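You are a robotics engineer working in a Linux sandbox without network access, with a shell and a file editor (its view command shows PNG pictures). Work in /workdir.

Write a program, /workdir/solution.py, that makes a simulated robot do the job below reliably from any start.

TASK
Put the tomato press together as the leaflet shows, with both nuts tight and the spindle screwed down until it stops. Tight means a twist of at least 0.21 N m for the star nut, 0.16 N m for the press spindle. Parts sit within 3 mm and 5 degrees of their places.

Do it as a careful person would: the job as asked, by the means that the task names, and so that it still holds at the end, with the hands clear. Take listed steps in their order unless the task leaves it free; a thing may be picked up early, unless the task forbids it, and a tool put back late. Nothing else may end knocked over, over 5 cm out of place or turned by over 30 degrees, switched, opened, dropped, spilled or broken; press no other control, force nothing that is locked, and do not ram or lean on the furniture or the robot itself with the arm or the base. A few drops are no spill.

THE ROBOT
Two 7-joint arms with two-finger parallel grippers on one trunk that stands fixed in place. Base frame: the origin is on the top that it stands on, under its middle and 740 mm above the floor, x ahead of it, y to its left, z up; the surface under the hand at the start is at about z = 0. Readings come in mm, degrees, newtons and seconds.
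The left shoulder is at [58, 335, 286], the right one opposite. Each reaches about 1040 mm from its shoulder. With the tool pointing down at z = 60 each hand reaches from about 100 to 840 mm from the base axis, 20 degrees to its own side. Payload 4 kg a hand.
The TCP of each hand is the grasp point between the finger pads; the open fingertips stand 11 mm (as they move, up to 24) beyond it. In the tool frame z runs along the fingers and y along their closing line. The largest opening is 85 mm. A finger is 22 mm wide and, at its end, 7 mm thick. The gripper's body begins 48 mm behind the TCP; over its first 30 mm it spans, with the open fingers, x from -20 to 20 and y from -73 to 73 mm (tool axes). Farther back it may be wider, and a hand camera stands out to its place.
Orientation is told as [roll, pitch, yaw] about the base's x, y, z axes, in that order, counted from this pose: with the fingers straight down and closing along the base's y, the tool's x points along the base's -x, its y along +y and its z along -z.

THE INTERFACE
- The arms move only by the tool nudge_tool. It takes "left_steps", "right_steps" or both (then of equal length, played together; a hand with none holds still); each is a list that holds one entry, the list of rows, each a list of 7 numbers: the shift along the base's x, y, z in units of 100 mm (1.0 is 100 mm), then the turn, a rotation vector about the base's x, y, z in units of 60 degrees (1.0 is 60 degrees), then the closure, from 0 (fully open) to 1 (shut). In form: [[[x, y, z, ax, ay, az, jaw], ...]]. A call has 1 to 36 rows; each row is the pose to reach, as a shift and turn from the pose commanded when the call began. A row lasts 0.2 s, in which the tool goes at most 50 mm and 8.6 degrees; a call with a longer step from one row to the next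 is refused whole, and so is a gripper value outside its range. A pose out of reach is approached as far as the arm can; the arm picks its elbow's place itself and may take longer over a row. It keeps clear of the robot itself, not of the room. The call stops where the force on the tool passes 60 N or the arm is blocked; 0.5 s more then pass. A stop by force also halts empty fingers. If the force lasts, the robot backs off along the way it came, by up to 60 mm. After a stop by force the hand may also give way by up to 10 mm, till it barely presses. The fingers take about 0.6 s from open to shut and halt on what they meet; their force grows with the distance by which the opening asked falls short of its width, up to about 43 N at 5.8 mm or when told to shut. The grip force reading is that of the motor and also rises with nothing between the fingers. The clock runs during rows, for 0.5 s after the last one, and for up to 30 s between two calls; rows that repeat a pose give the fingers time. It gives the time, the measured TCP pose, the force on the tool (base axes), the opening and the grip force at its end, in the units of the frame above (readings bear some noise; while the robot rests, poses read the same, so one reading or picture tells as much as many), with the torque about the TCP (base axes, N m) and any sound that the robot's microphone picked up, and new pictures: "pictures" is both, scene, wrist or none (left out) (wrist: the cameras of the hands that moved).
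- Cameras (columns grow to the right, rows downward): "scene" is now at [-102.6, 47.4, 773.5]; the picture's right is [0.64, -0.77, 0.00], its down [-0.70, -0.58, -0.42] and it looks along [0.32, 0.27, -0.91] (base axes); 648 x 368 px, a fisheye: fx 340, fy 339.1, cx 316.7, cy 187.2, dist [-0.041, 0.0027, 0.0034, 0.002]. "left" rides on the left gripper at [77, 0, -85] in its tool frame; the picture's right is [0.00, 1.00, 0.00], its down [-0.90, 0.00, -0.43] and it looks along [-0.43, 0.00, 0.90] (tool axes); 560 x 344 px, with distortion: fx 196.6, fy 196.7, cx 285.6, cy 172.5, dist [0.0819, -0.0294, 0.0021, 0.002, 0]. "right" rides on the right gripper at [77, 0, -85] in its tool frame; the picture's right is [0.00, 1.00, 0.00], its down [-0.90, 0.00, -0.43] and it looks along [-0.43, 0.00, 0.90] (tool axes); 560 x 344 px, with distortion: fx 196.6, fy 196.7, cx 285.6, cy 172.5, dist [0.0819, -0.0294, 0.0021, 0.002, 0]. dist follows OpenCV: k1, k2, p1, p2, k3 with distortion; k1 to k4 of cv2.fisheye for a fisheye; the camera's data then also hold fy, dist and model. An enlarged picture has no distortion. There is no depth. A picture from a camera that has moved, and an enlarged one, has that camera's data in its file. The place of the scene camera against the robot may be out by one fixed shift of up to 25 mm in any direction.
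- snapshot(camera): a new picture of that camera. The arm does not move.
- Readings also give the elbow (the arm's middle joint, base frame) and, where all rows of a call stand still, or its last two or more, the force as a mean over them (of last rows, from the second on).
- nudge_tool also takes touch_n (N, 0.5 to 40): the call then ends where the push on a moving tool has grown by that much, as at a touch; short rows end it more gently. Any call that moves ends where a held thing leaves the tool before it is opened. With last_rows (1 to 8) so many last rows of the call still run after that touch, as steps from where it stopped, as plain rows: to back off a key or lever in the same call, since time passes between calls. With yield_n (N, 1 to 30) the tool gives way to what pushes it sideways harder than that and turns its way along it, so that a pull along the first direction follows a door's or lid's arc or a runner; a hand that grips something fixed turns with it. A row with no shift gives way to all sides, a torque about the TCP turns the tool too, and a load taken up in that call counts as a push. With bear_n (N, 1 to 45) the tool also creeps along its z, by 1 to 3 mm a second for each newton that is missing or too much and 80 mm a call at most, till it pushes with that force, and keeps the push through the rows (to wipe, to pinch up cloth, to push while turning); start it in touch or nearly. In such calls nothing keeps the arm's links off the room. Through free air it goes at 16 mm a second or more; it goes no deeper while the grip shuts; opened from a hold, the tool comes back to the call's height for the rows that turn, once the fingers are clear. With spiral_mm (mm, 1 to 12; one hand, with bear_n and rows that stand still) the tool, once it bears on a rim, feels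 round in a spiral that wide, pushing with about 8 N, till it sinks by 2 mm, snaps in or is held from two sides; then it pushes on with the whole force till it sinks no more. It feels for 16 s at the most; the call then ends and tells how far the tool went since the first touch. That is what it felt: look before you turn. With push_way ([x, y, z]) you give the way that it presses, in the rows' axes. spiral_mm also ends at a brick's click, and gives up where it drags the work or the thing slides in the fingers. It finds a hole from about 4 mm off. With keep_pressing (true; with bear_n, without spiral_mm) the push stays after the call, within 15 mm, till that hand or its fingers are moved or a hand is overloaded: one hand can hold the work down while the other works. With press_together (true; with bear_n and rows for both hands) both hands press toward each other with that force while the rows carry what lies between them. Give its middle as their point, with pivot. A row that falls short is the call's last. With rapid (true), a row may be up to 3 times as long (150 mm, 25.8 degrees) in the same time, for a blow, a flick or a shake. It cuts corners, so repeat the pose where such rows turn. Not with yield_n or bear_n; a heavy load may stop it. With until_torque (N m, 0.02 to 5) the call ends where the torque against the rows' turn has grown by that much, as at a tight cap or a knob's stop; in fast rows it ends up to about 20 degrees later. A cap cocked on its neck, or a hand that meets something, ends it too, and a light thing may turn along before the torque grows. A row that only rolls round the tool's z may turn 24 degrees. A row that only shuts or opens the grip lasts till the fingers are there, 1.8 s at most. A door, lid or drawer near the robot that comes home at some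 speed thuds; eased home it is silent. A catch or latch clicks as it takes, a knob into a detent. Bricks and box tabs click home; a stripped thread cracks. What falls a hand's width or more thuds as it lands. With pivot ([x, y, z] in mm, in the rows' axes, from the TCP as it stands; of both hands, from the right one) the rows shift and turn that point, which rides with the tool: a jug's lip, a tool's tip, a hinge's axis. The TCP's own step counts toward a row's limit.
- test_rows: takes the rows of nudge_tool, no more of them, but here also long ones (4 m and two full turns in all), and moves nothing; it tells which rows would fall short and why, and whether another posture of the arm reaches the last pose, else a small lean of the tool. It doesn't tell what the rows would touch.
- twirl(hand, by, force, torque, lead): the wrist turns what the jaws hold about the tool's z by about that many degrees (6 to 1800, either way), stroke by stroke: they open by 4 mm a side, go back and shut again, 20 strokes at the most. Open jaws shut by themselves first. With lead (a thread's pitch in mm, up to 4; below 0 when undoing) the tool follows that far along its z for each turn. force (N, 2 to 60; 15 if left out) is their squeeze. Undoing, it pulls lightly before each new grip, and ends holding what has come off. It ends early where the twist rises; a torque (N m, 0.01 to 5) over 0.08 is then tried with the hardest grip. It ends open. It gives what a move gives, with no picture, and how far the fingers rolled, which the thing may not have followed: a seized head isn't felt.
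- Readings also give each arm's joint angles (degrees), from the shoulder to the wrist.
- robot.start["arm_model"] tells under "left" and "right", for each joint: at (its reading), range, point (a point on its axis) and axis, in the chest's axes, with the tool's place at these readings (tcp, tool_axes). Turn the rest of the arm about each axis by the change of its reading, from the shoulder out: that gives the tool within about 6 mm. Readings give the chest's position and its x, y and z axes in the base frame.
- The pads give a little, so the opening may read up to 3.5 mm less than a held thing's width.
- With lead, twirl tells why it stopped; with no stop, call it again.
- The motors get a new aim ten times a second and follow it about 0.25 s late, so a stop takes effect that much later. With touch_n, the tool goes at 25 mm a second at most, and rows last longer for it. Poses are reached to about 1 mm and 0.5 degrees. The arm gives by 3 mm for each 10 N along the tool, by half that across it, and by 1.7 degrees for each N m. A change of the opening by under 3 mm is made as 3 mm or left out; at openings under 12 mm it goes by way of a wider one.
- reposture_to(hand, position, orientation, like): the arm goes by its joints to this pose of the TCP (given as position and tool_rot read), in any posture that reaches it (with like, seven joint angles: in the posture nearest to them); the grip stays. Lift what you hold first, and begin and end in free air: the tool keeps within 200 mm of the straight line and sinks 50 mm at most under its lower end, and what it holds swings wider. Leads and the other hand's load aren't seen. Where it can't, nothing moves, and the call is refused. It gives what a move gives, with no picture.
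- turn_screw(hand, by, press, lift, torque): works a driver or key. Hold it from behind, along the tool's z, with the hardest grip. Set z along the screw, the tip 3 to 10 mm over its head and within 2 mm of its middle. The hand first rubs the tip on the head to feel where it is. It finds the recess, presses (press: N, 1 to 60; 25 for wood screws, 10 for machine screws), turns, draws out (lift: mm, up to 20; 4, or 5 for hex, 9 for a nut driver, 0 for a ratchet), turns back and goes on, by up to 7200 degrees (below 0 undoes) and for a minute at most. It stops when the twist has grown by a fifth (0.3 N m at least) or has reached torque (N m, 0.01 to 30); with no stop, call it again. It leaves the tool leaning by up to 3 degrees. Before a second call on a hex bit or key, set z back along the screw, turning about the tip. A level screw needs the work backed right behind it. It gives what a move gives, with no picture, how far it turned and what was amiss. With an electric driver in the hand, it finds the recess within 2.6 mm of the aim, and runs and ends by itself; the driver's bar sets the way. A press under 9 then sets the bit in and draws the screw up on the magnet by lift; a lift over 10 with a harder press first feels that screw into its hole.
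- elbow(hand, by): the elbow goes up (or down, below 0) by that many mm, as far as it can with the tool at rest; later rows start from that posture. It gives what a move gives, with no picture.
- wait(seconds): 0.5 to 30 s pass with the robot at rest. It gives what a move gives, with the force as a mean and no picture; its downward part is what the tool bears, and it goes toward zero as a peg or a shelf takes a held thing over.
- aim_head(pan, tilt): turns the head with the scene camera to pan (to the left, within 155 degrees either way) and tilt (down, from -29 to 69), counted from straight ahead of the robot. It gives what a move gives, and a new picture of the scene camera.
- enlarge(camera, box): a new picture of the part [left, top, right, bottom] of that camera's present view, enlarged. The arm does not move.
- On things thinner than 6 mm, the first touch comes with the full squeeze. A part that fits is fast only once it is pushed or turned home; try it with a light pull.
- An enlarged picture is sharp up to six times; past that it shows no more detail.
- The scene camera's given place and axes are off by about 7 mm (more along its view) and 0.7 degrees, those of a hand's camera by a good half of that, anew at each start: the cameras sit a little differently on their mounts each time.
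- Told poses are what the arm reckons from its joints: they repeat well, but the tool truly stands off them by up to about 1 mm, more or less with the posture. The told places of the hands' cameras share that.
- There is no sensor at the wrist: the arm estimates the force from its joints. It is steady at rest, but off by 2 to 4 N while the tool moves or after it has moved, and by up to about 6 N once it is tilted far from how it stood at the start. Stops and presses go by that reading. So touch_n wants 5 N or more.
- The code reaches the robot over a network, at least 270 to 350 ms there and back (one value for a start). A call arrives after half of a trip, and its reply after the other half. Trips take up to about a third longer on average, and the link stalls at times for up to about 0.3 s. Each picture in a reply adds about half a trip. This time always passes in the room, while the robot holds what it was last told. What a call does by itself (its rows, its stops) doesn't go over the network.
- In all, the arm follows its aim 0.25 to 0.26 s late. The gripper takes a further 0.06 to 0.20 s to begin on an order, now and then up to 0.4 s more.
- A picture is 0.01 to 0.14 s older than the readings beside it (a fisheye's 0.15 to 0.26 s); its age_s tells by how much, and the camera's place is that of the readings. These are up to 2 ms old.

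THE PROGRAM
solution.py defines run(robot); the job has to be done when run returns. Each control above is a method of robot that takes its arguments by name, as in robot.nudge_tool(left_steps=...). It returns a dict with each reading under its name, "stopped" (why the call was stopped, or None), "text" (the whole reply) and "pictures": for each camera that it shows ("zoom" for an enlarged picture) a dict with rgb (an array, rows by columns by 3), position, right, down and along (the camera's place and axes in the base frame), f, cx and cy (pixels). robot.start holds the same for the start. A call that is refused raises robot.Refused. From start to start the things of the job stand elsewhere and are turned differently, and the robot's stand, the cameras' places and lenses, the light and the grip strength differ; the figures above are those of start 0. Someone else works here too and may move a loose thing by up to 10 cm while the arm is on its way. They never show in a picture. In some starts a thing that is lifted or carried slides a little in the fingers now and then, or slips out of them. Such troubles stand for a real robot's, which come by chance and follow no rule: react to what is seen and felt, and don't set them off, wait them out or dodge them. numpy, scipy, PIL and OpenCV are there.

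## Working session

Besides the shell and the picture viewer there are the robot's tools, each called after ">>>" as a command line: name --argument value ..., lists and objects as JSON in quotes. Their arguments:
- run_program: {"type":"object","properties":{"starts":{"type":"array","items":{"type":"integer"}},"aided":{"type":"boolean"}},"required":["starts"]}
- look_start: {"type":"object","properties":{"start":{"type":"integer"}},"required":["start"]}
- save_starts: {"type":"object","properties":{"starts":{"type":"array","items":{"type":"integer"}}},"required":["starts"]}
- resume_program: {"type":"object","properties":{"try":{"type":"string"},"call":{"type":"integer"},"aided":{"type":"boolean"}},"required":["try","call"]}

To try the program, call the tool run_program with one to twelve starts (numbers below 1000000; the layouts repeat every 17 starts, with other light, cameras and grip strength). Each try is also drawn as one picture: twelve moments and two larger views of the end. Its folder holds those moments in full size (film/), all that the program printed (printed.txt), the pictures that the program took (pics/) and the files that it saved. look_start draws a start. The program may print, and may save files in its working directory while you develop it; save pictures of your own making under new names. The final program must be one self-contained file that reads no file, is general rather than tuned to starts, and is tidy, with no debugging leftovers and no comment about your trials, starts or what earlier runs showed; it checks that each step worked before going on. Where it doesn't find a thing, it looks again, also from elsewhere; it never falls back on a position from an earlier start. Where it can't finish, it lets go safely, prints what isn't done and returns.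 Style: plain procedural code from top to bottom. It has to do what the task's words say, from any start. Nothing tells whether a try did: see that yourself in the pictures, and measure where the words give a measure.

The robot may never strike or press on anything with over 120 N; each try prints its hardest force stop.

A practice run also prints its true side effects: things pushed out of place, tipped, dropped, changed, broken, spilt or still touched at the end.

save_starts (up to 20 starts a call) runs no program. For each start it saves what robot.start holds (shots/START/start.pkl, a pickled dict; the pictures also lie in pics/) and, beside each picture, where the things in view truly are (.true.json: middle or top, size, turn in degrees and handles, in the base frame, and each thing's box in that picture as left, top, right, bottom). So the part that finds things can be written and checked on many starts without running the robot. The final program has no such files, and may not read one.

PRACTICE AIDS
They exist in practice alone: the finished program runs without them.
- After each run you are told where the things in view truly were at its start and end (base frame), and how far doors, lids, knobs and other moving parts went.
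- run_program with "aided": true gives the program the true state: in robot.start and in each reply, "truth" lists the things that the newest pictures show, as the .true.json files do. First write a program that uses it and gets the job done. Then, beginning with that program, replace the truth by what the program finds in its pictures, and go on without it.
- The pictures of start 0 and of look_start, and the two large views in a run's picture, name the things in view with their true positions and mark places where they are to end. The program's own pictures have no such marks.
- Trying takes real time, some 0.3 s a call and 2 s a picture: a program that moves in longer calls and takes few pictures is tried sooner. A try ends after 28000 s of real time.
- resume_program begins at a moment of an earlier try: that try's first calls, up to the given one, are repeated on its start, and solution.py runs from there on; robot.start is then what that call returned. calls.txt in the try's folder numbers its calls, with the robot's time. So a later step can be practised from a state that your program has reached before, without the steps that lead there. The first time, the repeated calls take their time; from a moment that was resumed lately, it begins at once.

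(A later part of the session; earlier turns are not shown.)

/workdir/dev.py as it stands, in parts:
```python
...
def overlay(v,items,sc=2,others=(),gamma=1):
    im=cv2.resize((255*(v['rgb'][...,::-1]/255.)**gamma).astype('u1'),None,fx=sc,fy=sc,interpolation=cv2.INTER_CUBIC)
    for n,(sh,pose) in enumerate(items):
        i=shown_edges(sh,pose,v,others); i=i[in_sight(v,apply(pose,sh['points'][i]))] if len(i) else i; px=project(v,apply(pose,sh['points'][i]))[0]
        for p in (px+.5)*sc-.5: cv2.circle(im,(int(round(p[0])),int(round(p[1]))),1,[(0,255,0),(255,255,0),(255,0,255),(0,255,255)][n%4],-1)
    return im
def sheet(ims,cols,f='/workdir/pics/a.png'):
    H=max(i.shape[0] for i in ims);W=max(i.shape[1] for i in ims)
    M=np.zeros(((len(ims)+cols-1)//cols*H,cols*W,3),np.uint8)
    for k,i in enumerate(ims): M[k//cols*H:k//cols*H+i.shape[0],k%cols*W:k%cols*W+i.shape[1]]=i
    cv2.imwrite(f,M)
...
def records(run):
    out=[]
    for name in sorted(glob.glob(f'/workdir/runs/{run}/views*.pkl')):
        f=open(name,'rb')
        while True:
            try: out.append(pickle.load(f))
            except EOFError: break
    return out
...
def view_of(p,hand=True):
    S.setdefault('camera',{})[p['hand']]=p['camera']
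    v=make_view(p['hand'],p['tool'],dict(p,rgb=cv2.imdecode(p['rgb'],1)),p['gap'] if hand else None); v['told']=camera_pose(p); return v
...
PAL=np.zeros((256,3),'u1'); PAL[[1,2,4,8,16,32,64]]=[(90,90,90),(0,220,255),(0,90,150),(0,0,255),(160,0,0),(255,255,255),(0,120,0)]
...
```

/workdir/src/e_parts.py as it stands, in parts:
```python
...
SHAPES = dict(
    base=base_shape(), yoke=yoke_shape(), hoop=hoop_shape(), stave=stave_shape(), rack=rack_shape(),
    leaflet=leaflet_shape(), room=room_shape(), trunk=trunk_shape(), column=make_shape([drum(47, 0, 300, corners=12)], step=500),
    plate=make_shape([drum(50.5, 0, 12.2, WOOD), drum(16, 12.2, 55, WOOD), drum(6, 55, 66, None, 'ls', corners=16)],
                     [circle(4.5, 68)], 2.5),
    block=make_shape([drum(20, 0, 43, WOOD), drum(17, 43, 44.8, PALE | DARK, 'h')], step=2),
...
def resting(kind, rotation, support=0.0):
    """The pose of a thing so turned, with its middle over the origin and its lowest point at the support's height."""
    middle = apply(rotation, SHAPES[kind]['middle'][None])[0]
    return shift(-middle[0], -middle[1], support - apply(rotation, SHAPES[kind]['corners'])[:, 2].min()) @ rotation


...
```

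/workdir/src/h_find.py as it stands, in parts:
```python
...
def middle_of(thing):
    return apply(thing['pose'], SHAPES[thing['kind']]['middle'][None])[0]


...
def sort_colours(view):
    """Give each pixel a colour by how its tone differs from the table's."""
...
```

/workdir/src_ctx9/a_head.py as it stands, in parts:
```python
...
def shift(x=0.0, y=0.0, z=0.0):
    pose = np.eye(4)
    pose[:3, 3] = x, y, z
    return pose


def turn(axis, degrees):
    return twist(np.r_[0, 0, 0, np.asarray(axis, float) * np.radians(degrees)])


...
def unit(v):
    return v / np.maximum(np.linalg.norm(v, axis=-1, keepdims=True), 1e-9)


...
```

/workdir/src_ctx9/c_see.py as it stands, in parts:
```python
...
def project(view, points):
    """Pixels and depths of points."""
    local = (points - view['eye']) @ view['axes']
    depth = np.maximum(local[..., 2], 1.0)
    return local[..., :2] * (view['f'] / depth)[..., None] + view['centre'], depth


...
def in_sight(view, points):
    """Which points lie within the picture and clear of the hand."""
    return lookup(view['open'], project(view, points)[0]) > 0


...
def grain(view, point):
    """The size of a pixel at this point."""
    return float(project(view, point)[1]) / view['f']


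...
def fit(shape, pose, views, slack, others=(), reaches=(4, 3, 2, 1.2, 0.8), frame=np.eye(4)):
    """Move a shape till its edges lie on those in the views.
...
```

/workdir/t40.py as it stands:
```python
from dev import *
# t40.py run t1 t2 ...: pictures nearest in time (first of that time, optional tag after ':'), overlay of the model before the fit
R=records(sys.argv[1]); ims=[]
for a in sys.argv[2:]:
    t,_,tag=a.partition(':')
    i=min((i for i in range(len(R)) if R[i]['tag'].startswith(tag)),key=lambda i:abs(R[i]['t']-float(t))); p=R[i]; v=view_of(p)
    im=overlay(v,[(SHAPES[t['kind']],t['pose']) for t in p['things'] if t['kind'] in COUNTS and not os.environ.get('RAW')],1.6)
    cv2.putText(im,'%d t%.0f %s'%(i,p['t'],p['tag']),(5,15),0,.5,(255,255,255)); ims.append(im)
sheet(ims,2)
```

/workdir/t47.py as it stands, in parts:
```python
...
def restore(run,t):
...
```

```bash
cd /workdir; RAW=1 python3 t40.py 021_start85 84:hunt 91:hunt 101:hunt 108:exam; awk '$1>=71 && $1<=113' runs/021_start85/log.txt | cut -c1-140 | head -70
```

```text
71     pic 10 examine
71    fit plate [ 65.1 217.8  33. ] tilt 0.0 blur 0.66 support 0.68 shown 0.90 own 1.00 bare 0.00
71  pick plate left [ 65.1 217.8  33. ] aim 1 lean 40.0 open 43 
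75   feel  [-0.2 -0.3  0.3] [-0.6  0.2  1. ]
77   gap 32.0 [-0.7  0.6  1.1] [-0.1 -0.5  0.3]
78   lifted 32.0 [-0.7  0.9 -0.3] [-0.22, -0.39, -0.17]
81   STOPPED nudge_tool stopped in row 10 (left hand): the held thing left the tool; the commanded pose is now the measured one
81   lost plate 0.0
84     pic 11 hunt
84    fit block [233.1 168.6  22.4] tilt 0.0 blur 1.26 support 0.54 shown 1.00 own 0.54 bare 0.04
84    gone block [234.5 165.9  22.4] shown 1.00 own 0.54 bare 0.00
84    fit holder [346.1 290.5  17.5] tilt 0.0 blur 1.63 support 0.94 shown 0.90 own 0.95 bare 0.00
84    fit nut [322.7 192.9  11. ] tilt 0.0 blur 1.49 support 0.90 shown 1.00 own 1.00 bare 0.00
84    fit plate [190.3 138.7  26.3] tilt 129.0 blur 3.42 support 0.65 shown 0.61 own 0.79 bare 0.14
84    fit plate [190.3 138.8  26.3] tilt 129.0 blur 3.42 support 0.64 shown 0.61 own 0.79 bare 0.14
84       cand 12.7
84    fit plate [199.3 143.8  26.3] tilt 129.0 blur 3.41 support 0.43 shown 0.61 own 0.93 bare 0.07
84    fit plate [199.2 144.   26.3] tilt 129.0 blur 3.41 support 0.44 shown 0.61 own 0.93 bare 0.00
84       cand 0.0
84    fit plate [196.2 141.5  33. ] tilt 0.0 blur 1.35 support 0.32 shown 0.92 own 1.00 bare 0.00
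84       cand 0.0
84    fit plate [211.9 163.3  26.3] tilt 129.0 blur 5.06 support 0.36 shown 0.50 own 1.00 bare 0.00
84    fit plate [212.2 163.2  26.3] tilt 129.0 blur 5.06 support 0.38 shown 0.50 own 1.00 bare 0.00
84       cand 0.0
84    fit plate [209.7 151.5  26.3] tilt 129.0 blur 4.31 support 0.43 shown 0.54 own 0.93 bare 0.00
84    fit plate [209.7 151.5  26.3] tilt 129.0 blur 4.32 support 0.43 shown 0.54 own 0.93 bare 0.00
84       cand 0.0
84    fit plate [231.6 151.   26.3] tilt 129.0 blur 2.46 support 0.41 shown 0.70 own 0.84 bare 0.05
84    fit plate [231.2 151.3  26.3] tilt 129.0 blur 2.47 support 0.41 shown 0.70 own 0.84 bare 0.11
84       cand 0.0
84    fit plate [189.3 145.1  26.3] tilt 129.0 blur 4.69 support 0.35 shown 0.52 own 0.92 bare 0.08
84       cand 0.0
84    fit plate [190.8 156.5  33. ] tilt 0.0 blur 1.56 support 0.28 shown 0.89 own 1.00 bare 0.00
84       cand 0.0
84    fit plate [189.5 118.6  26.3] tilt 129.0 blur 2.87 support 0.38 shown 0.65 own 0.71 bare 0.12
84       cand 0.0
84    fit plate [207.7 145.1  33. ] tilt 0.0 blur 1.42 support 0.27 shown 0.92 own 0.97 bare 0.03
84       cand 0.0
84    fit plate [197.5 152.2  26.3] tilt 129.0 blur 3.18 support 0.31 shown 0.63 own 0.88 bare 0.00
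84       cand 0.0
84    fit plate [210.1 172.9  26.3] tilt 129.0 blur 3.30 support 0.17 shown 0.65 own 1.00 bare 0.00
84       cand 0.0
84    fit plate [224.1 142.3  26.3] tilt 129.0 blur 2.47 support 0.39 shown 0.70 own 1.00 bare 0.00
84    fit plate [224.1 142.2  26.3] tilt 129.0 blur 2.46 support 0.38 shown 0.70 own 1.00 bare 0.00
84       cand 0.0
84    fit plate [194.4 159.2  26.3] tilt 129.0 blur 5.56 support 0.33 shown 0.48 own 0.92 bare 0.00
84       cand 0.0
84    fit plate [206.4 103.6  26.3] tilt 129.0 blur 2.39 support 0.29 shown 0.70 own 0.63 bare 0.37
84       cand 0.0
84    fit plate [210.6 167.7  26.3] tilt 129.0 blur 2.86 support 0.34 shown 0.67 own 1.00 bare 0.00
84       cand 0.0
84    fit plate [207.1 158.1  26.3] tilt 129.0 blur 2.35 support 0.28 shown 0.75 own 0.92 bare 0.08
84       cand 0.0
84    fit plate [215.6 134.2  26.3] tilt 129.0 blur 2.31 support 0.29 shown 0.75 own 0.93 bare 0.00
84       cand 0.0
84    fit plate [197.9 148.1  26.3] tilt 129.0 blur 2.62 support 0.36 shown 0.69 own 1.00 bare 0.00
84    fit plate [197.7 148.2  26.3] tilt 129.0 blur 2.63 support 0.37 shown 0.69 own 1.00 bare 0.00
84       cand 0.0
84    fit plate [200.7 177.4  26.3] tilt 129.0 blur 6.84 support 0.31 shown 0.43 own 0.92 bare 0.08
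84       cand 0.0
84    fit plate [203.5 164.3  33. ] tilt 0.0 blur 1.55 support 0.35 shown 0.89 own 1.00 bare 0.00
84       cand 0.0
84    fit plate [197. 133.  33.] tilt 0.0 blur 1.44 support 0.20 shown 0.91 own 0.94 bare 0.06
84       cand 0.0
84    fit plate [246.6 129.4  26.3] tilt 129.0 blur 1.62 support 0.25 shown 0.85 own 0.70 bare 0.26
84       cand 0.0
84    fit plate [204.9 173.6  33. ] tilt 0.0 blur 1.65 support 0.25 shown 0.86 own 0.91 bare 0.00
84       cand 0.0
84    fit plate [205.7 129.3  33. ] tilt 0.0 blur 1.34 support 0.16 shown 0.94 own 0.94 bare 0.06
84       cand 0.0
```

View /workdir/pics/a.png

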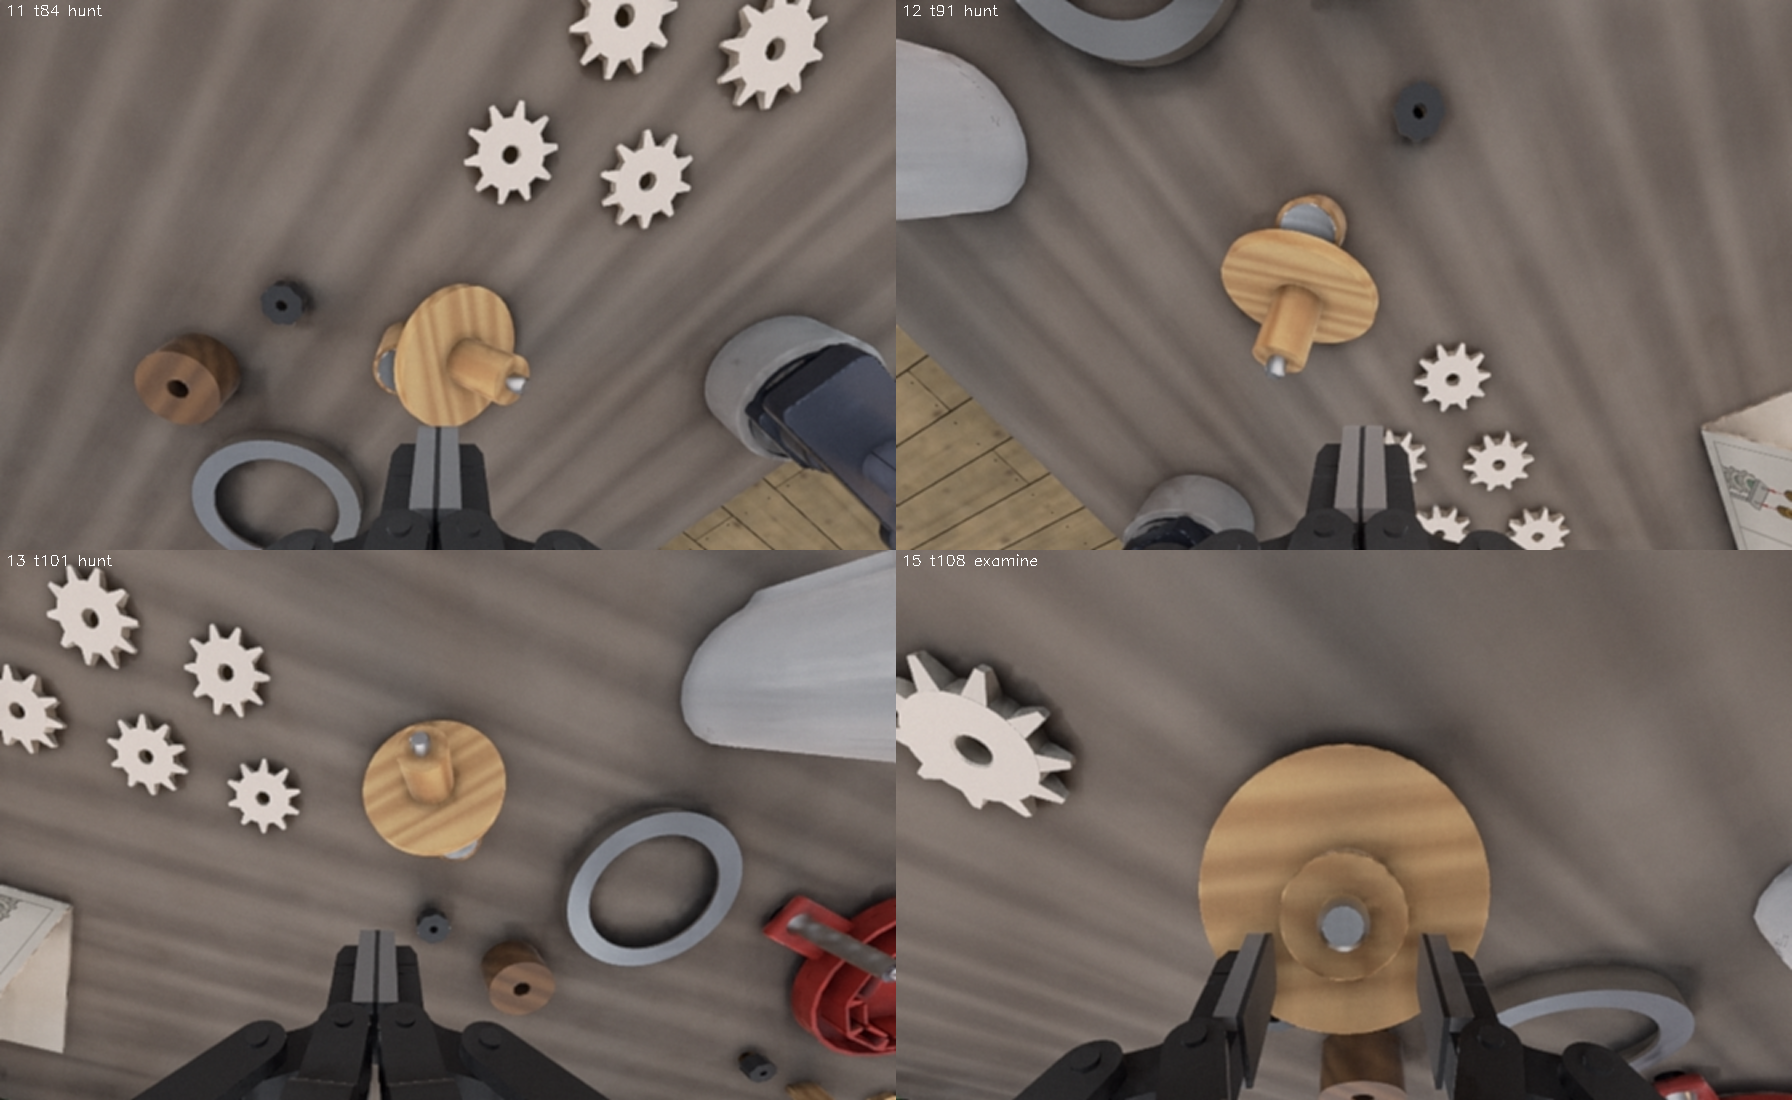

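```bash
cd /workdir; awk '$1>=1343 && $1<=1455' runs/021_start92/log.txt | grep -v cand | awk '/pic/{print; n=0; next} n++<2' | cut -c1-140 | head -80
```

```text
1343     pic 202 examine
1343    fit nut [517.4 220.9  11. ] tilt 0.0 blur 0.31 support 0.93 shown 1.00 own 1.00 bare 0.00
1343  pick nut left [517.4 220.9  11. ] aim None lean 0.0 open 40 
1346   feel  [-0.3  0.   0.3] [-0.4  0.4  1.4]
1348   gap 27.5 [-0.4  0.6  1.3] [-0.3  0.   0.2]
1352     pic 203 hunt
1352    fit nut [510.4 325.1  42.1] tilt 60.9 blur 1.53 support 0.56 shown 1.00 own 1.00 bare 0.00
1352    fit nut [501.7 337.2  13.3] tilt 54.0 blur 1.53 support 0.51 shown 1.00 own 0.00 bare 1.00
1359     pic 204 hunt
1359    fit nut [536.6 268.2  14.3] tilt 90.0 blur 1.46 support 0.43 shown 1.00 own 0.75 bare 0.25
1359    fit nut [537.4 266.2  14.3] tilt 90.0 blur 1.35 support 0.49 shown 1.00 own 1.00 bare 0.00
1371     pic 205 hunt
1371    fit nut [537.2 265.4  14.3] tilt 90.0 blur 2.09 support 0.55 shown 1.00 own 0.75 bare 0.25
1371    fit nut [537.8 265.7  14.3] tilt 90.0 blur 2.09 support 0.57 shown 1.00 own 0.75 bare 0.25
1378     pic 206 hunt
1378    fit nut [554.7 252.5  14.3] tilt 90.0 blur 2.87 support 0.67 shown 1.00 own 0.60 bare 0.40
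1378    fit nut [537.4 264.1  14.3] tilt 90.0 blur 3.18 support 0.65 shown 1.00 own 1.00 bare 0.00
1384     pic 207 search
1384     pic 208 search
1384     pic 209 search
1384     pic 210 search
1384     pic 211 search
1384    fit rack [575.8 554.7  13. ] tilt 0.0 blur 1.13 support 0.83 shown 1.00 own 0.85 bare 0.06
1384    fit nut [542.2 940.7  13.3] tilt 54.0 blur 1.68 support 0.49 shown 1.00 own 1.00 bare 0.00
1395     pic 212 search
1395     pic 213 search
1395     pic 214 search
1395     pic 215 search
1395     pic 216 search
1395    fit nut [541.4 263.   14.3] tilt 90.0 blur 1.66 support 0.61 shown 1.00 own 0.75 bare 0.00
1395    fit nut [541.4 263.   14.3] tilt 90.0 blur 1.66 support 0.64 shown 1.00 own 0.75 bare 0.00
1406     pic 217 borne_out_again
1406    fit nut [544.7 267.3  11. ] tilt 180.0 blur 653989.92 support 0.49 shown 0.00 own 0.00 bare 0.00
1417     pic 218 borne_out_again
1422     pic 219 borne_out_again
1422    fit nut [546.2 268.1  11. ] tilt 180.0 blur 613948.36 support 0.48 shown 0.00 own 0.00 bare 0.00
1422    ghost nut [545.6 266.7  11. ]
1425     pic 220 search
1425     pic 221 search
1425     pic 222 search
1425     pic 223 search
1425     pic 224 search
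1425    fit spindle [172.2 390.7  17.9] tilt 71.6 blur 1.68 support 0.72 shown 1.00 own 0.80 bare 0.10
1425    fit nut [531.2 248.4  13.3] tilt 54.0 blur 1.65 support 0.46 shown 1.00 own 1.00 bare 0.00
1437     pic 225 borne_out_again
1437    fit nut [549.1 258.5  11. ] tilt 180.0 blur 651115.26 support 0.53 shown 0.00 own 0.00 bare 0.00
1448     pic 226 borne_out_again
1448    fit nut [545.9 259.6  11. ] tilt 180.0 blur 738102.20 support 0.47 shown 0.00 own 0.00 bare 0.00
1453     pic 227 borne_out_again
1453    fit nut [548.4 260.4  11. ] tilt 180.0 blur 617891.09 support 0.50 shown 0.00 own 0.00 bare 0.00
1453    ghost nut [547.3 260.1  11. ]
```

```bash
cd /workdir; cat > t73.py <<'E'
from dev import *
# t73.py run x y z half pic pic ...: crops round a point
R=records(sys.argv[1]); P=np.array(sys.argv[2:5],float); half=float(sys.argv[5]); ims=[]
for i in map(int,sys.argv[6:]):
    p=R[i]; v=view_of(p); c=project(v,P[None])[0][0]; s=200/(half/grain(v,P))
    M=np.array([[s,0,200-s*c[0]],[0,s,200-s*c[1]]])
    im=cv2.warpAffine((255*(v['rgb'][...,::-1]/255.)**.7).astype('u1'),M,(400,400),flags=cv2.INTER_CUBIC)
    cv2.putText(im,'%d t%.0f %s'%(i,p['t'],p['tag']),(5,15),0,.5,(255,255,255)); ims.append(im)
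sheet(ims,4)
E
python3 t73.py 021_start92 545 264 11 50 203 204 205 206 217 218 219 225; sed -n 1,194p src/c_see.py | grep -n "def facing_spots" -A12; grep -n "def make_shape" -A45 src/b_shape.py
```

```text
181:def facing_spots(shape, pose, view):
182-    """The places and colours of those spots on a shape that face the camera."""
183-    eye = apply(inv(pose), view['eye'][None])[0]
184-    facing = (unit(eye - shape['spots']) * shape['spot_normals']).sum(1) > 0.2
185-    shaded = (shape['spot_colours'] == WOOD) & (shape['spot_normals'] @ pose[2, :3] < 0.5)
186-    return apply(pose, shape['spots'][facing]), (shape['spot_colours'] | np.uint8(BROWN) * shaded)[facing]
187-
188-
189-def colour_scores(shape, pose, shifts, view):
190-    """The share of the shape's spots that have their colour in the view, for each of the shifts."""
191-    points, colours = facing_spots(shape, pose, view)
192-    rows, columns = pixel_table(view, points, shifts)
193-    shown = view['open'][rows, columns]
80:def make_shape(solids, lines=(), step=4.0, spots=(), most=999):
81-    """Solids with sample points on their edges.
82-
83-    A line is a polygon with its face's normal, or with two if it shows only in outline; spots are (points, normal, colour).
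84-    """
85-    segments, spots = [], [(point, normal, colour) for points, normal, colour in spots for point in points]
86-    for solid in solids:
87-        low, high, normals = solid['low'], solid['high'], solid['normals']
88-        for i in range(len(low)):
89-            j = (i + 1) % len(low)
90-            for kind, a, b, other in (('l', low[i], low[j], -2), ('h', high[i], high[j], -1), ('s', low[j], high[j], j)):
91-                if kind in solid['edges']:
92-                    segments.append((a, b, normals[i], normals[other], kind == 's' and solid['round']))
93-        spots += [spot for spot in face_spots(solid) if spot[2] and not any(inside(other, spot[0] + spot[1]) for other in solids)]
94-    for polygon, *normals in lines:
95-        segments += [(a, b, normals[0], normals[-1], len(normals) > 1) for a, b in zip(polygon[:-1], polygon[1:])]
96-    rows = []
97-    for a, b, first, second, outline_only in segments:
98-        count = int(np.clip(round(np.linalg.norm(b - a) / step), 1, most))
99-        rows += [np.r_[a + (b - a) * (k + 0.5) / count, unit(b - a), first, second, outline_only] for k in range(count)]
100-    rows = np.array(rows).reshape(-1, 13)
101-    corners = np.vstack([solid[k] for solid in solids for k in ('low', 'high')])
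102-    return dict(solids=solids, points=rows[:, :3], along=rows[:, 3:6], first=rows[:, 6:9], second=rows[:, 9:12],
103-                outline_only=rows[:, 12] > 0, corners=corners, middle=(corners.min(0) + corners.max(0)) / 2,
104-                radius=np.ptp(corners, axis=0).max() / 2, spots=np.array([spot[0] for spot in spots]),
105-                spot_normals=np.array([spot[1] for spot in spots]), spot_colours=np.array([spot[2] for spot in spots], np.uint8))
106-
107-
108-def closed(polygon):
109-    return np.vstack([polygon, polygon[:1]])
110-
111-
112-def hidden(solids, pose, eye, points):
113-    """Which of the points these solids, at this pose, hide from the eye."""
114-    back = inv(pose)
115-    eye = apply(back, eye[None])[0]
116-    rays = apply(back, points) - eye
117-    ways = unit(rays)
118-    result = np.zeros(len(points), bool)
119-    for solid in solids:
120-        to_middle = solid['middle'] - eye
121-        near = np.flatnonzero(~result & (np.square(ways @ to_middle) > to_middle @ to_middle - solid['radius'] ** 2))
122-        if len(near):
123-            slope = rays[near] @ solid['normals'].T
124-            cut = (solid['offsets'] - 0.25 - solid['normals'] @ eye) / np.where(np.abs(slope) < 1e-9, 1e-9, slope)
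125-            enter = np.where(slope < 0, cut, 0).max(1)
```

View /workdir/pics/a.png

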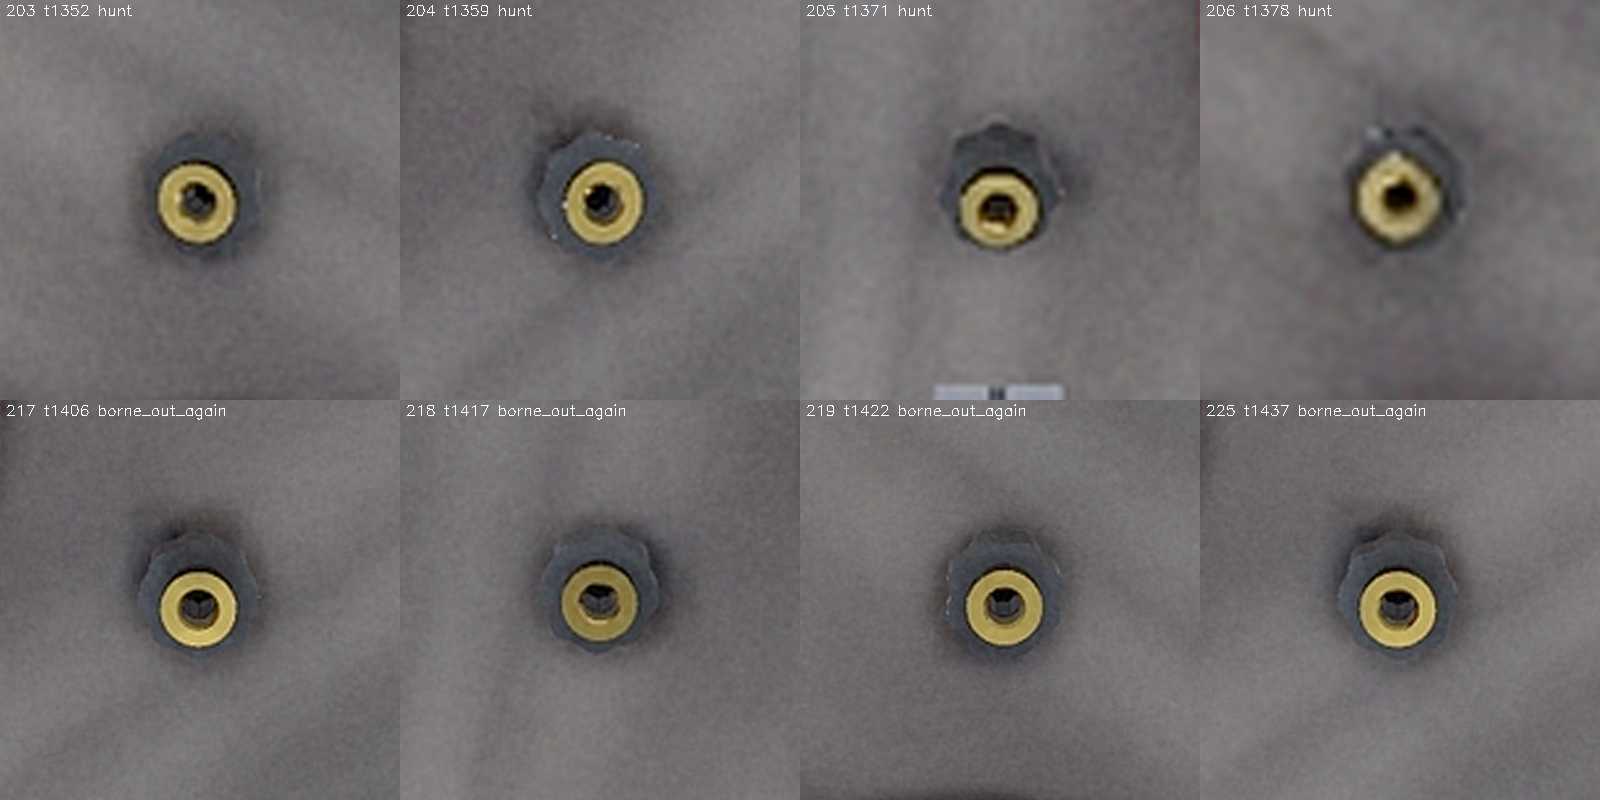

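```bash
cd /workdir; sed -n 1,80p src/b_shape.py; sed -n 1,194p src/c_see.py
```

```text
# ---------------------------------------------------------------- shapes

TABLE, WOOD, BROWN, RED, DARK, PALE, OTHER = 1, 2, 4, 8, 16, 32, 64  # the colours that pictures are sorted into


def loft(low, high, round_=False, colour=None, edges='lsh'):
    """A convex solid between two polygons; edges names those that show: low, side, high."""
    low, high = np.array(low, float), np.array(high, float)
    middle = (low.mean(0) + high.mean(0)) / 2
    normals = np.cross(np.roll(high, -1, 0) - low, high - np.roll(low, -1, 0))
    caps = [np.cross(p - p.mean(0), np.roll(p, -1, 0) - p.mean(0)).sum(0) for p in (low, high)]
    normals, anchors = unit(np.vstack([normals, caps])), np.vstack([low, low[0], high[0]])
    normals *= np.sign(((anchors - middle) * normals).sum(1))[:, None]
    corners, offsets = np.vstack([low, high]), (normals * anchors).sum(1)
    return dict(low=low, high=high, normals=normals, offsets=offsets, planes=np.c_[normals, offsets].astype(np.float32),
                middle=middle, radius=np.linalg.norm(corners - middle, axis=1).max(), round=round_, colour=colour, edges=edges,
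                box=np.array([corners.min(0), corners.max(0)], np.float32)[..., None])


def oblong(x0, x1, y0, y1, z):
    return np.array([[x0, y0, z], [x1, y0, z], [x1, y1, z], [x0, y1, z]], float)


def cuboid(x0, x1, y0, y1, z0, z1, colour=None, edges='lsh'):
    return loft(oblong(x0, x1, y0, y1, z0), oblong(x0, x1, y0, y1, z1), False, colour, edges)


def drum(radius, z0, z1, colour=None, edges='lsh', x=0.0, corners=32):
    return loft(ring(radius, z0, corners) + x * X, ring(radius, z1, corners) + x * X, True, colour, edges)


def slab(profile, half_width, colour=None, edges='lsh'):
    """A solid with this outline in the x-z plane."""
    return loft(*[[(x, y, z) for x, z in profile] for y in (-half_width, half_width)], False, colour, edges)


def lobed(radius, depth, lobes, z):
    outline = ring(1.0, 0.0, 8 * lobes)
    return outline * (radius - depth * (1 - np.cos(np.arange(8 * lobes) * np.pi / 4)) / 2)[:, None] + z * Z


def inside(solid, points, margin=0.0):
    return (points @ solid['normals'].T - solid['offsets']).max(-1) < margin


def skin(solids, step):
    """Points all over these solids, about a step apart."""
    points = []
    for solid in solids:
        low, high = solid['low'], solid['high']
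        outlines = [low + part * (high - low) for part in span(0, 1, step / np.linalg.norm(high - low, axis=1).max())]
        for cap in (low, high):
            size = np.linalg.norm(cap - cap.mean(0), axis=1).mean()
            outlines += [cap + part * (cap.mean(0) - cap) for part in span(0, 1, 1.3 * step / size)[1:]]
        dense = np.vstack([low, high] + [a + span(0, 1, step / (np.linalg.norm(b - a) + 1e-6))[:, None] * (b - a)
                                         for outline in outlines for a, b in zip(outline, np.roll(outline, -1, 0))])
        points.append(dense[np.unique(np.round(dense / (0.8 * step)), axis=0, return_index=True)[1]])
    points = np.vstack(points)
    return points[~np.any([inside(solid, points, -0.5) for solid in solids], 0)]


def face_spots(solid):
    """Points on a solid's faces, well within their edges, each with its normal and colour."""
    low, high, normals = solid['low'], solid['high'], solid['normals']
    faces = [([low[i - 1], low[i], high[i], high[i - 1]], normals[i - 1]) for i in range(0, len(low), 3 if solid['round'] else 1)]
    spots = []
    for cap, normal in ((low, normals[-2]), (high, normals[-1])):
        if len(cap) == 4:
            faces.append((cap, normal))
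        else:
            spots += [(0.65 * corner + 0.35 * cap.mean(0), normal) for corner in cap[::1 + len(cap) // 16]]
    for (a, b, c, d), normal in faces:
        counts = [int(np.clip(np.linalg.norm(side) / 14, 1, 7)) for side in (b - a, d - a)]
        for u, v in grid(*[(np.arange(count) + 0.5) / count for count in counts]):
            spots.append(((1 - v) * (a + u * (b - a)) + v * (d + u * (c - d)), normal))
    return [(point, normal, solid['colour']) for point, normal in spots]


def make_shape(solids, lines=(), step=4.0, spots=(), most=999):

# ---------------------------------------------------------------- pictures

def project(view, points):
    """Pixels and depths of points."""
    local = (points - view['eye']) @ view['axes']
    depth = np.maximum(local[..., 2], 1.0)
    return local[..., :2] * (view['f'] / depth)[..., None] + view['centre'], depth


def lookup(image, pixels):
    """The image's values at these pixels; zero outside of it."""
    flat = pixels.reshape(-1, 2).astype(np.float32)
    padded = np.zeros((len(flat) // 4096 + 1, 4096, 2), np.float32)
    padded.reshape(-1, 2)[:len(flat)] = flat
    values = cv2.remap(image, padded if len(flat) >= 4096 else padded[:, :len(flat) + 1], None, cv2.INTER_LINEAR)
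    return values.reshape((-1,) + image.shape[2:])[:len(flat)].reshape(pixels.shape[:-1] + image.shape[2:])


def in_sight(view, points):
    """Which points lie within the picture and clear of the hand."""
    return lookup(view['open'], project(view, points)[0]) > 0


def tones(rgb):
    """Brightness, redness and yellowness, as logarithms, so that exposure and colour cast only shift them."""
    r, g, b = np.moveaxis(np.log(rgb.astype(np.float32) + 8), 2, 0)
    return np.dstack([(r + g + b) / 3, r - g, g - b])


def ground(view, pixels, z=0.0):
    """Where the rays through these pixels come down to the height z."""
    rays = np.c_[(pixels - view['centre']) / view['f'], np.ones(len(pixels))] @ view['axes'].T
    return view['eye'] + rays * np.minimum((view['eye'][2] - z) / np.maximum(-rays[:, 2:], 1e-3), 3000)


def covered(view, blocks, grow=0):
    """The pixels that these blocks, each a list of solids with a pose, cover."""
    mask = np.zeros(view['tone'].shape[:2], np.uint8)
    for solids, pose in blocks:
        for solid in solids:
            corners = apply(pose, np.vstack([solid['low'], solid['high']]))
            depth = (corners - view['eye']) @ view['axes'][:, 2] - 8
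            if depth.max() < 0:
                continue
            a, b = (v.ravel() for v in np.meshgrid(np.flatnonzero(depth >= 0), np.flatnonzero(depth < 0)))
            cuts = corners[a] + (depth[a] / (depth[a] - depth[b]))[:, None] * (corners[b] - corners[a])
            pixels = project(view, np.vstack([corners[depth >= 0], cuts]))[0]
            frame = oblong(-1, mask.shape[1], -1, mask.shape[0], 0)[:, :2].astype(np.float32)
            area, outline = cv2.intersectConvexConvex(cv2.convexHull(pixels.astype(np.float32)), frame)
            if area > 0:
                cv2.fillConvexPoly(mask, cv2.convexHull(np.round(outline * 4).astype(np.int32)), 1, shift=2)
    return cv2.dilate(mask, np.ones((2 * grow + 1,) * 2, np.uint8)) > 0


def grain(view, point):
    """The size of a pixel at this point."""
    return float(project(view, point)[1]) / view['f']


def faces_shown(shape, pose, view):
    """For each edge sample of a shape, whether the first and the second face at it are turned to the camera."""
    rays = apply(inv(pose), view['eye'][None])[0] - shape['points']
    return [(rays * shape[k]).sum(1) > 0 for k in ('first', 'second')]


def shown_edges(shape, pose, view, others=(), samples=700):
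    """The edge samples of a shape that face this view and that neither it nor the others hide."""
    first, second = faces_shown(shape, pose, view)
    points = apply(pose, shape['points'])
    index = np.flatnonzero(np.where(shape['outline_only'], first != second, first | second))
    index = index[np.linspace(0, len(index) - 1, min(samples, len(index))).astype(int)]
    for solids, place in [(shape['solids'], pose)] * (len(shape['solids']) > 1) + list(others):
        index = index[~hidden(solids, place, view['eye'], points[index])]
    return index


def find_edges(view, points, along, reach):
    """For edge samples: the pixel, its normal, how far off along it the picture has an edge, and how clear that is."""
    pixels, depth = project(view, points)
    step = project(view, points + along)[0] - pixels
    tangent = unit(step)
    normal = tangent[:, ::-1] * [1, -1]
    size = int(np.clip(np.ceil(reach * view['f'] / np.median(depth)), 2, 30))
    offsets = np.arange(-size - 2, size + 3)
    strip = (pixels[:, None, None] + offsets[:, None, None] * normal[:, None, None]
             + np.array([-2.0, 0, 2])[:, None] * tangent[:, None, None])
    profile = lookup(view['tone'], strip.clip(0, np.array(view['tone'].shape[1::-1]) - 1)).mean(2)
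    slope = np.linalg.norm(profile[:, 2:] - profile[:, :-2], axis=2)
    before, here, after = slope[:, :-2], slope[:, 1:-1], slope[:, 2:]
    clear = here / (here + 0.12) * ((here >= before) & (here >= after))
    best = (clear * np.exp(-0.8 * (offsets[2:-2] / size) ** 2)).argmax(1)
    a, b, c, clear = (v[np.arange(len(points)), best] for v in (before, here, after, clear))
    off = best - size + ((a - c) / np.minimum(2 * (a - 2 * b + c), -1e-6)).clip(-0.5, 0.5)
    clear = clear * (b > 0.045) * (np.linalg.norm(step, axis=1) * depth / view['f'] > 0.25)
    return pixels, normal, off, clear, depth


def fit(shape, pose, views, slack, others=(), reaches=(4, 3, 2, 1.2, 0.8), frame=np.eye(4)):
    """Move a shape till its edges lie on those in the views.

    slack says how far it may go along and about the three axes of a frame that rides with it (mm, degrees).
    Its outline may swell a little besides, so that a thin thing's width doesn't decide how far off it is.
    Returns the pose and the share of its shown edges that the pictures bear out.
    """
    slack = np.r_[np.array(slack, float) * np.repeat([1, np.pi / 180], 3) + 1e-6, 0.3]
    total, support = np.zeros(7), 0.0
    for reach in reaches:
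        rows, misses, weights, scales = [], [], [], []
        for view in views:
            index = shown_edges(shape, pose, view, others)
            index = index[in_sight(view, apply(pose, shape['points'][index]))]
            if len(index) < 4:
                continue
            local = shape['points'][index]
            pixels, normal, off, clear, depth = find_edges(view, apply(pose, local), shape['along'][index] @ pose[:3, :3].T, reach)
            sideways = np.c_[normal, -((pixels - view['centre']) * normal).sum(1) / view['f']] @ view['axes'].T @ (pose @ frame)[:3, :3]
            outward = (sideways * ((shape['first'] + shape['second'])[index] @ frame[:3, :3])).sum(1)
            swell = np.sign(outward) * np.not_equal(*faces_shown(shape, pose, view))[index]
            rows.append(np.c_[sideways, np.cross(apply(inv(frame), local), sideways), swell])
            misses.append(off * depth / view['f'])
            weights.append(clear)
            scales.append(np.maximum(reach / 3, 0.5 * depth / view['f']))
        if not rows:
            return pose, 0.0
        rows, misses, weights, scales = (np.concatenate(v) for v in (rows, misses, weights, scales))
        step = np.zeros(7)
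        for n in range(6):
            w = weights / (1 + ((misses - rows @ step) / (scales * (2 if n < 2 else 1))) ** 2) ** 2 / (2 * scales) ** 2
            step = np.linalg.solve((rows.T * w) @ rows + np.diag(slack ** -2), (rows.T * w) @ misses - total / slack ** 2)
        pose, total = pose @ frame @ twist(step[:6]) @ inv(frame), total + np.r_[step[:6], 0]
        support = np.mean((weights > 0.3) & (np.abs(misses - rows @ step) < np.maximum(min(0.7, reach), 2 * scales)))
    return pose, support



def edge_maps(view, slop):
    """For each of eight directions, how clear an edge that runs that way is within slop pixels."""
    if slop not in view:
        tone = cv2.GaussianBlur(view['tone'], (0, 0), 0.6)
        gx, gy = (cv2.Sobel(tone, cv2.CV_32F, a, 1 - a, scale=0.25) for a in (1, 0))
        across = np.arctan2(2 * (gx * gy).sum(2), (gx * gx - gy * gy).sum(2)) / 2
        slope = np.sqrt((gx * gx + gy * gy).sum(2))
        clear = slope / (slope + 0.12) * (slope > 0.04) * view.get('fresh', 1)
        rows, columns = np.indices(slope.shape, np.float32)
        for side in (1, -1):
            clear *= slope >= cv2.remap(slope, columns + side * np.cos(across), rows + side * np.sin(across), cv2.INTER_LINEAR)
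        maps = []
        for k in range(8):
            spread = best = (255 * clear * np.maximum(-np.cos(2 * across - k * np.pi / 4), 0) ** 3).astype(np.uint8)
            for n in range(1, slop + 1):
                spread = cv2.dilate(spread, cv2.getStructuringElement(cv2.MORPH_CROSS if n % 2 else cv2.MORPH_RECT, (3, 3)))
                best = np.maximum(best, cv2.convertScaleAbs(spread, alpha=1 - 0.6 * (n / (slop + 0.5)) ** 2))
            maps.append(best)
        view[slop] = np.array(maps)
    return view[slop]


def pixel_table(view, points, shifts):
    """Rows and columns of the points, moved by each of the shifts."""
    local = ((points - view['eye']) @ view['axes']).astype(np.float32) + (shifts @ view['axes']).astype(np.float32)[:, None]
    scale = np.float32(view['f']) / np.maximum(local[..., 2], 1)
    return tuple((local[..., k] * scale + np.float32(view['centre'][k] + 0.5)).clip(0, size - 1).astype(np.int32)
                 for k, size in zip((1, 0), view['tone'].shape))


def edge_scores(shape, pose, shifts, view, slop, samples=64):
    """How well the view's edges bear out the shape at this pose, moved by each of the shifts, and how much of it shows."""
    index = shown_edges(shape, pose, view, samples=2 * samples)
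    if len(index) < 4:
        return np.zeros(len(shifts)), np.zeros(len(shifts))
    index = index[np.linspace(0, len(index) - 1, min(samples, len(index))).astype(int)]
    points = apply(pose, shape['points'][index])
    way = project(view, points + shape['along'][index] @ pose[:3, :3].T)[0] - project(view, points)[0]
    rows, columns = pixel_table(view, points, shifts)
    shown = view['open'][rows, columns]
    clear = edge_maps(view, int(np.clip(round(slop), 1, 12)))[np.round(heading(way) / 22.5).astype(int) % 8, rows, columns]
    return (clear * shown).sum(1) / (255 * np.maximum(shown.sum(1), 1)), shown.mean(1)


def facing_spots(shape, pose, view):
    """The places and colours of those spots on a shape that face the camera."""
    eye = apply(inv(pose), view['eye'][None])[0]
    facing = (unit(eye - shape['spots']) * shape['spot_normals']).sum(1) > 0.2
    shaded = (shape['spot_colours'] == WOOD) & (shape['spot_normals'] @ pose[2, :3] < 0.5)
    return apply(pose, shape['spots'][facing]), (shape['spot_colours'] | np.uint8(BROWN) * shaded)[facing]


def colour_scores(shape, pose, shifts, view):
    """The share of the shape's spots that have their colour in the view, for each of the shifts."""
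    points, colours = facing_spots(shape, pose, view)
    rows, columns = pixel_table(view, points, shifts)
    shown = view['open'][rows, columns]
    return (((view['colour'][rows, columns] & colours) > 0) * shown).sum(1) / np.maximum(shown.sum(1), 1)
```

```bash
cd /workdir; cat x5.py; cat > t74.py <<'E'
from t47 import *
import dev
dev.log=lambda *a:None; dev.check=lambda t:''
R=records('021_start92'); ims=[]
for i in (203,217,218,225):
    p=restore('021_start92',R[i]['t']); p=R[i]; v=view_of(p); sort_colours(v)
    P=np.array([545,264,11.]); pose=shift(*P[:2])@resting('nut',turn(X,180))
    pose,s=fit(SHAPES['nut'],pose,[v],[5,5,0,0,0,0],reaches=(4,3,2,1,.8)); print(s,pose[:3,3])
    c=project(v,P[None])[0][0]; h=int(25/grain(v,P)); c=c.astype(int)
    sc=200/h; im=overlay(v,[(SHAPES['nut'],pose)],sc,gamma=.7)[int((c[1]-h)*sc):int((c[1]+h)*sc),int((c[0]-h)*sc):int((c[0]+h)*sc)]
    ims+=[im,cv2.resize(PAL[v['colour']][c[1]-h:c[1]+h,c[0]-h:c[0]+h],(400,400),interpolation=0)]
sheet(ims,4)
E
python3 t74.py; grep -n "PAL" dev.py | head -3
```

```text
class Late(BaseException): pass
_command=command
def command(name,**k):
    if S['read']['t']>LIMIT: raise Late()
    return _command(name,**k)
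LIMIT=1100
DROP={}
_carry_over=carry_over
def drop_it(hand):
    log('  TEST DROP',S['held'][hand]['kind'],tool_pose(hand)[:3,3]); set_jaws(hand,85); set_jaws(hand,0); still_held(hand)
def carry_over(hand,pose,height):
    kind=S['held'][hand]['kind']
    if DROP.get(kind)=='table':
        del DROP[kind]
        up=way_up(hand,tool_pose(hand),joints(hand),110)
        if up:
            play(hand,straight(tool_pose(hand),up[0])); play(hand,line(tool_pose(hand),tool_pose(hand)@turn(Y,12)))
        drop_it(hand); return False
    ok=_carry_over(hand,pose,height)
    if ok and DROP.get(kind)=='press' and distance(pose,press_pose())<200 and height>128 or ok and kind=='plate' and DROP.get(kind)=='press':
        S['nd']=S.get('nd',0)+1
        play(hand,line(tool_pose(hand),shift(*[(0,0,0),(25,15,0),(0,0,0),(-20,30,0),(50,-40,0),(-40,-10,0)][S['nd']%6])@tool_pose(hand)))
        del DROP[kind]; drop_it(hand); return False
    return ok
def run(robot):
    import traceback
    L=layout(robot); c=[x['centre'][:2] for x in robot.start['truth'] if x['name']=='press base'][0] if 0 else 0
    mode=MODES(robot)
    try:
        begin(robot)
        for kind,place in JOB:
            if kind in ('stave','hoop') and mode!='staves': continue
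            if mode=='staves' and (kind,place)==('stave',5) or (kind,place)==('nut',1): break
            if mode=='table' and place==0: DROP[kind]='table'
            if mode=='staves' and (kind,place) in (('stave',1),('stave',2),('stave',3),('stave',4),('plate',0)): DROP[kind]='press'
            log('STEP',kind,place,'cpu',round(time.process_time()))
            try: ok=do_step(kind,place)
            except Exception: log(traceback.format_exc()); ok=False
            if not ok:
                print('FAIL',kind,place); log('FAIL',kind,place)
                if S['held']['left'] or S['held']['right'] or kind=='yoke': break
        park(S['active'])
    except Late: print('late')
def MODES(robot):
    return {9:'table',12:'table',1:'table',14:'staves'}.get(layout(robot),'plain')
0.5866666666666667 [545.92 262.64  22.  ]
0.6133333333333333 [544.16 263.94  22.  ]
0.5337837837837838 [544.12 261.66  22.  ]
0.58 [544.12 263.72  22.  ]
103:PAL=np.zeros((256,3),'u1'); PAL[[1,2,4,8,16,32,64]]=[(90,90,90),(0,220,255),(0,90,150),(0,0,255),(160,0,0),(255,255,255),(0,120,0)]
```

View /workdir/pics/a.png

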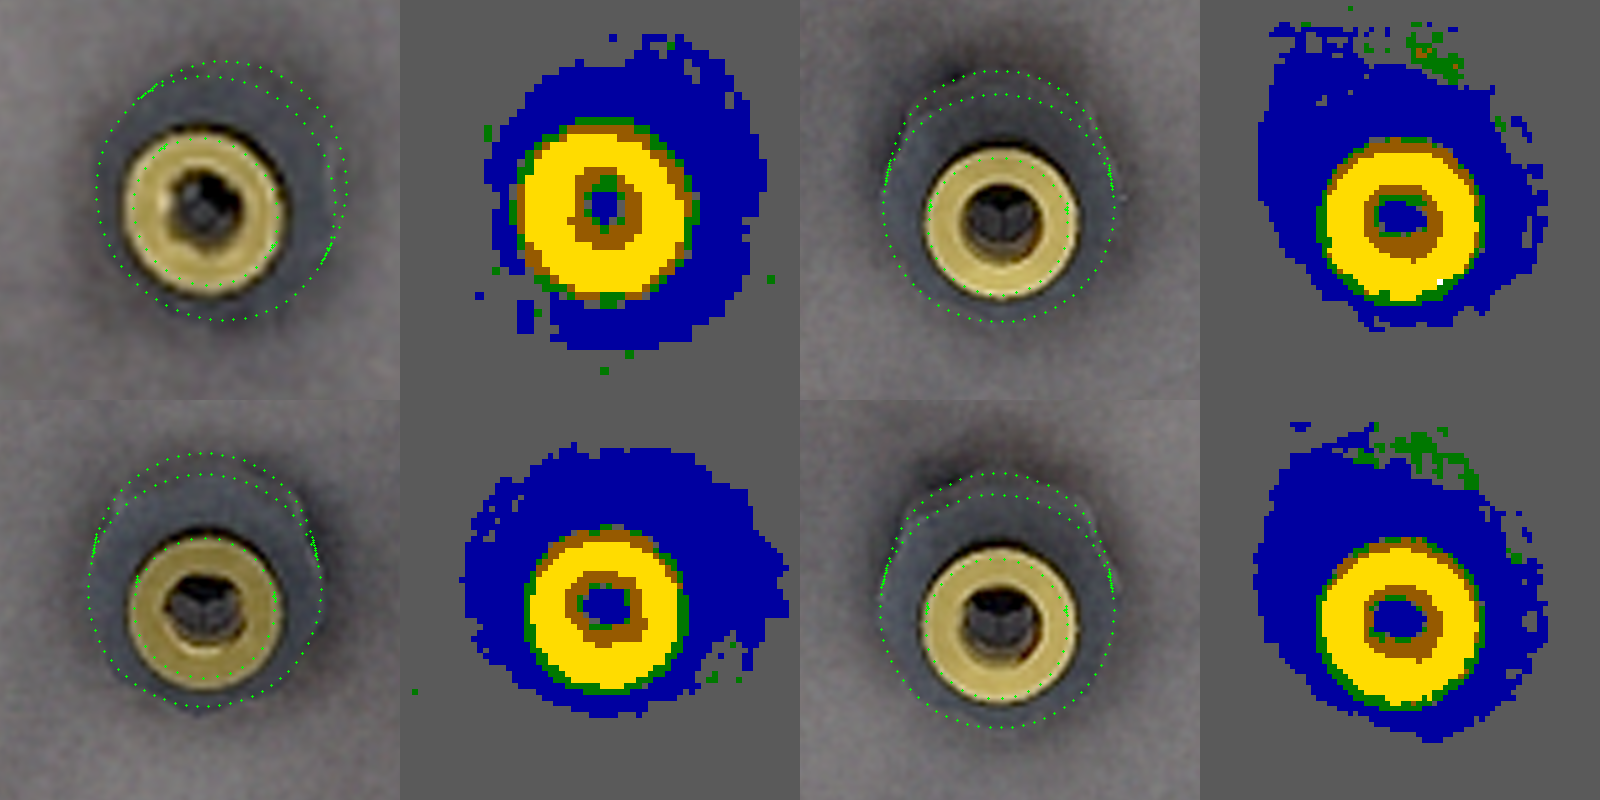

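```bash
cd /workdir; cat > t75.py <<'E'
from dev import *
ims=[]
for run in ('021_start92','021_start97','021_start91','021_start89'):
    R=records(run); n=0
    for i,p in enumerate(R):
        for t in p['things']:
            if t['kind']=='nut' and not t.get('hand') and p['tag'] in('examine','inspect'):
                v=view_of(p); P=middle_of(t); d=v['eye']-P
                if unit(d)[2]<0.8 and grain(v,P)<0.55 and in_sight(v,P[None])[0]:
                    c=project(v,P[None])[0][0]; s=200/(22/grain(v,P)); M=np.array([[s,0,200-s*c[0]],[0,s,200-s*c[1]]])
                    im=cv2.warpAffine((255*(v['rgb'][...,::-1]/255.)**.6).astype('u1'),M,(400,400),flags=cv2.INTER_CUBIC)
                    cv2.putText(im,'%s %d el%.0f'%(run,i,np.degrees(np.arcsin(unit(d)[2]))),(5,15),0,.5,(255,255,255)); ims.append((unit(d)[2],im))
print(len(ims)); ims=[im for _,im in sorted(ims,key=lambda x:x[0])[:8]]
sheet(ims,4)
E
python3 t75.py
```

```text
7
```

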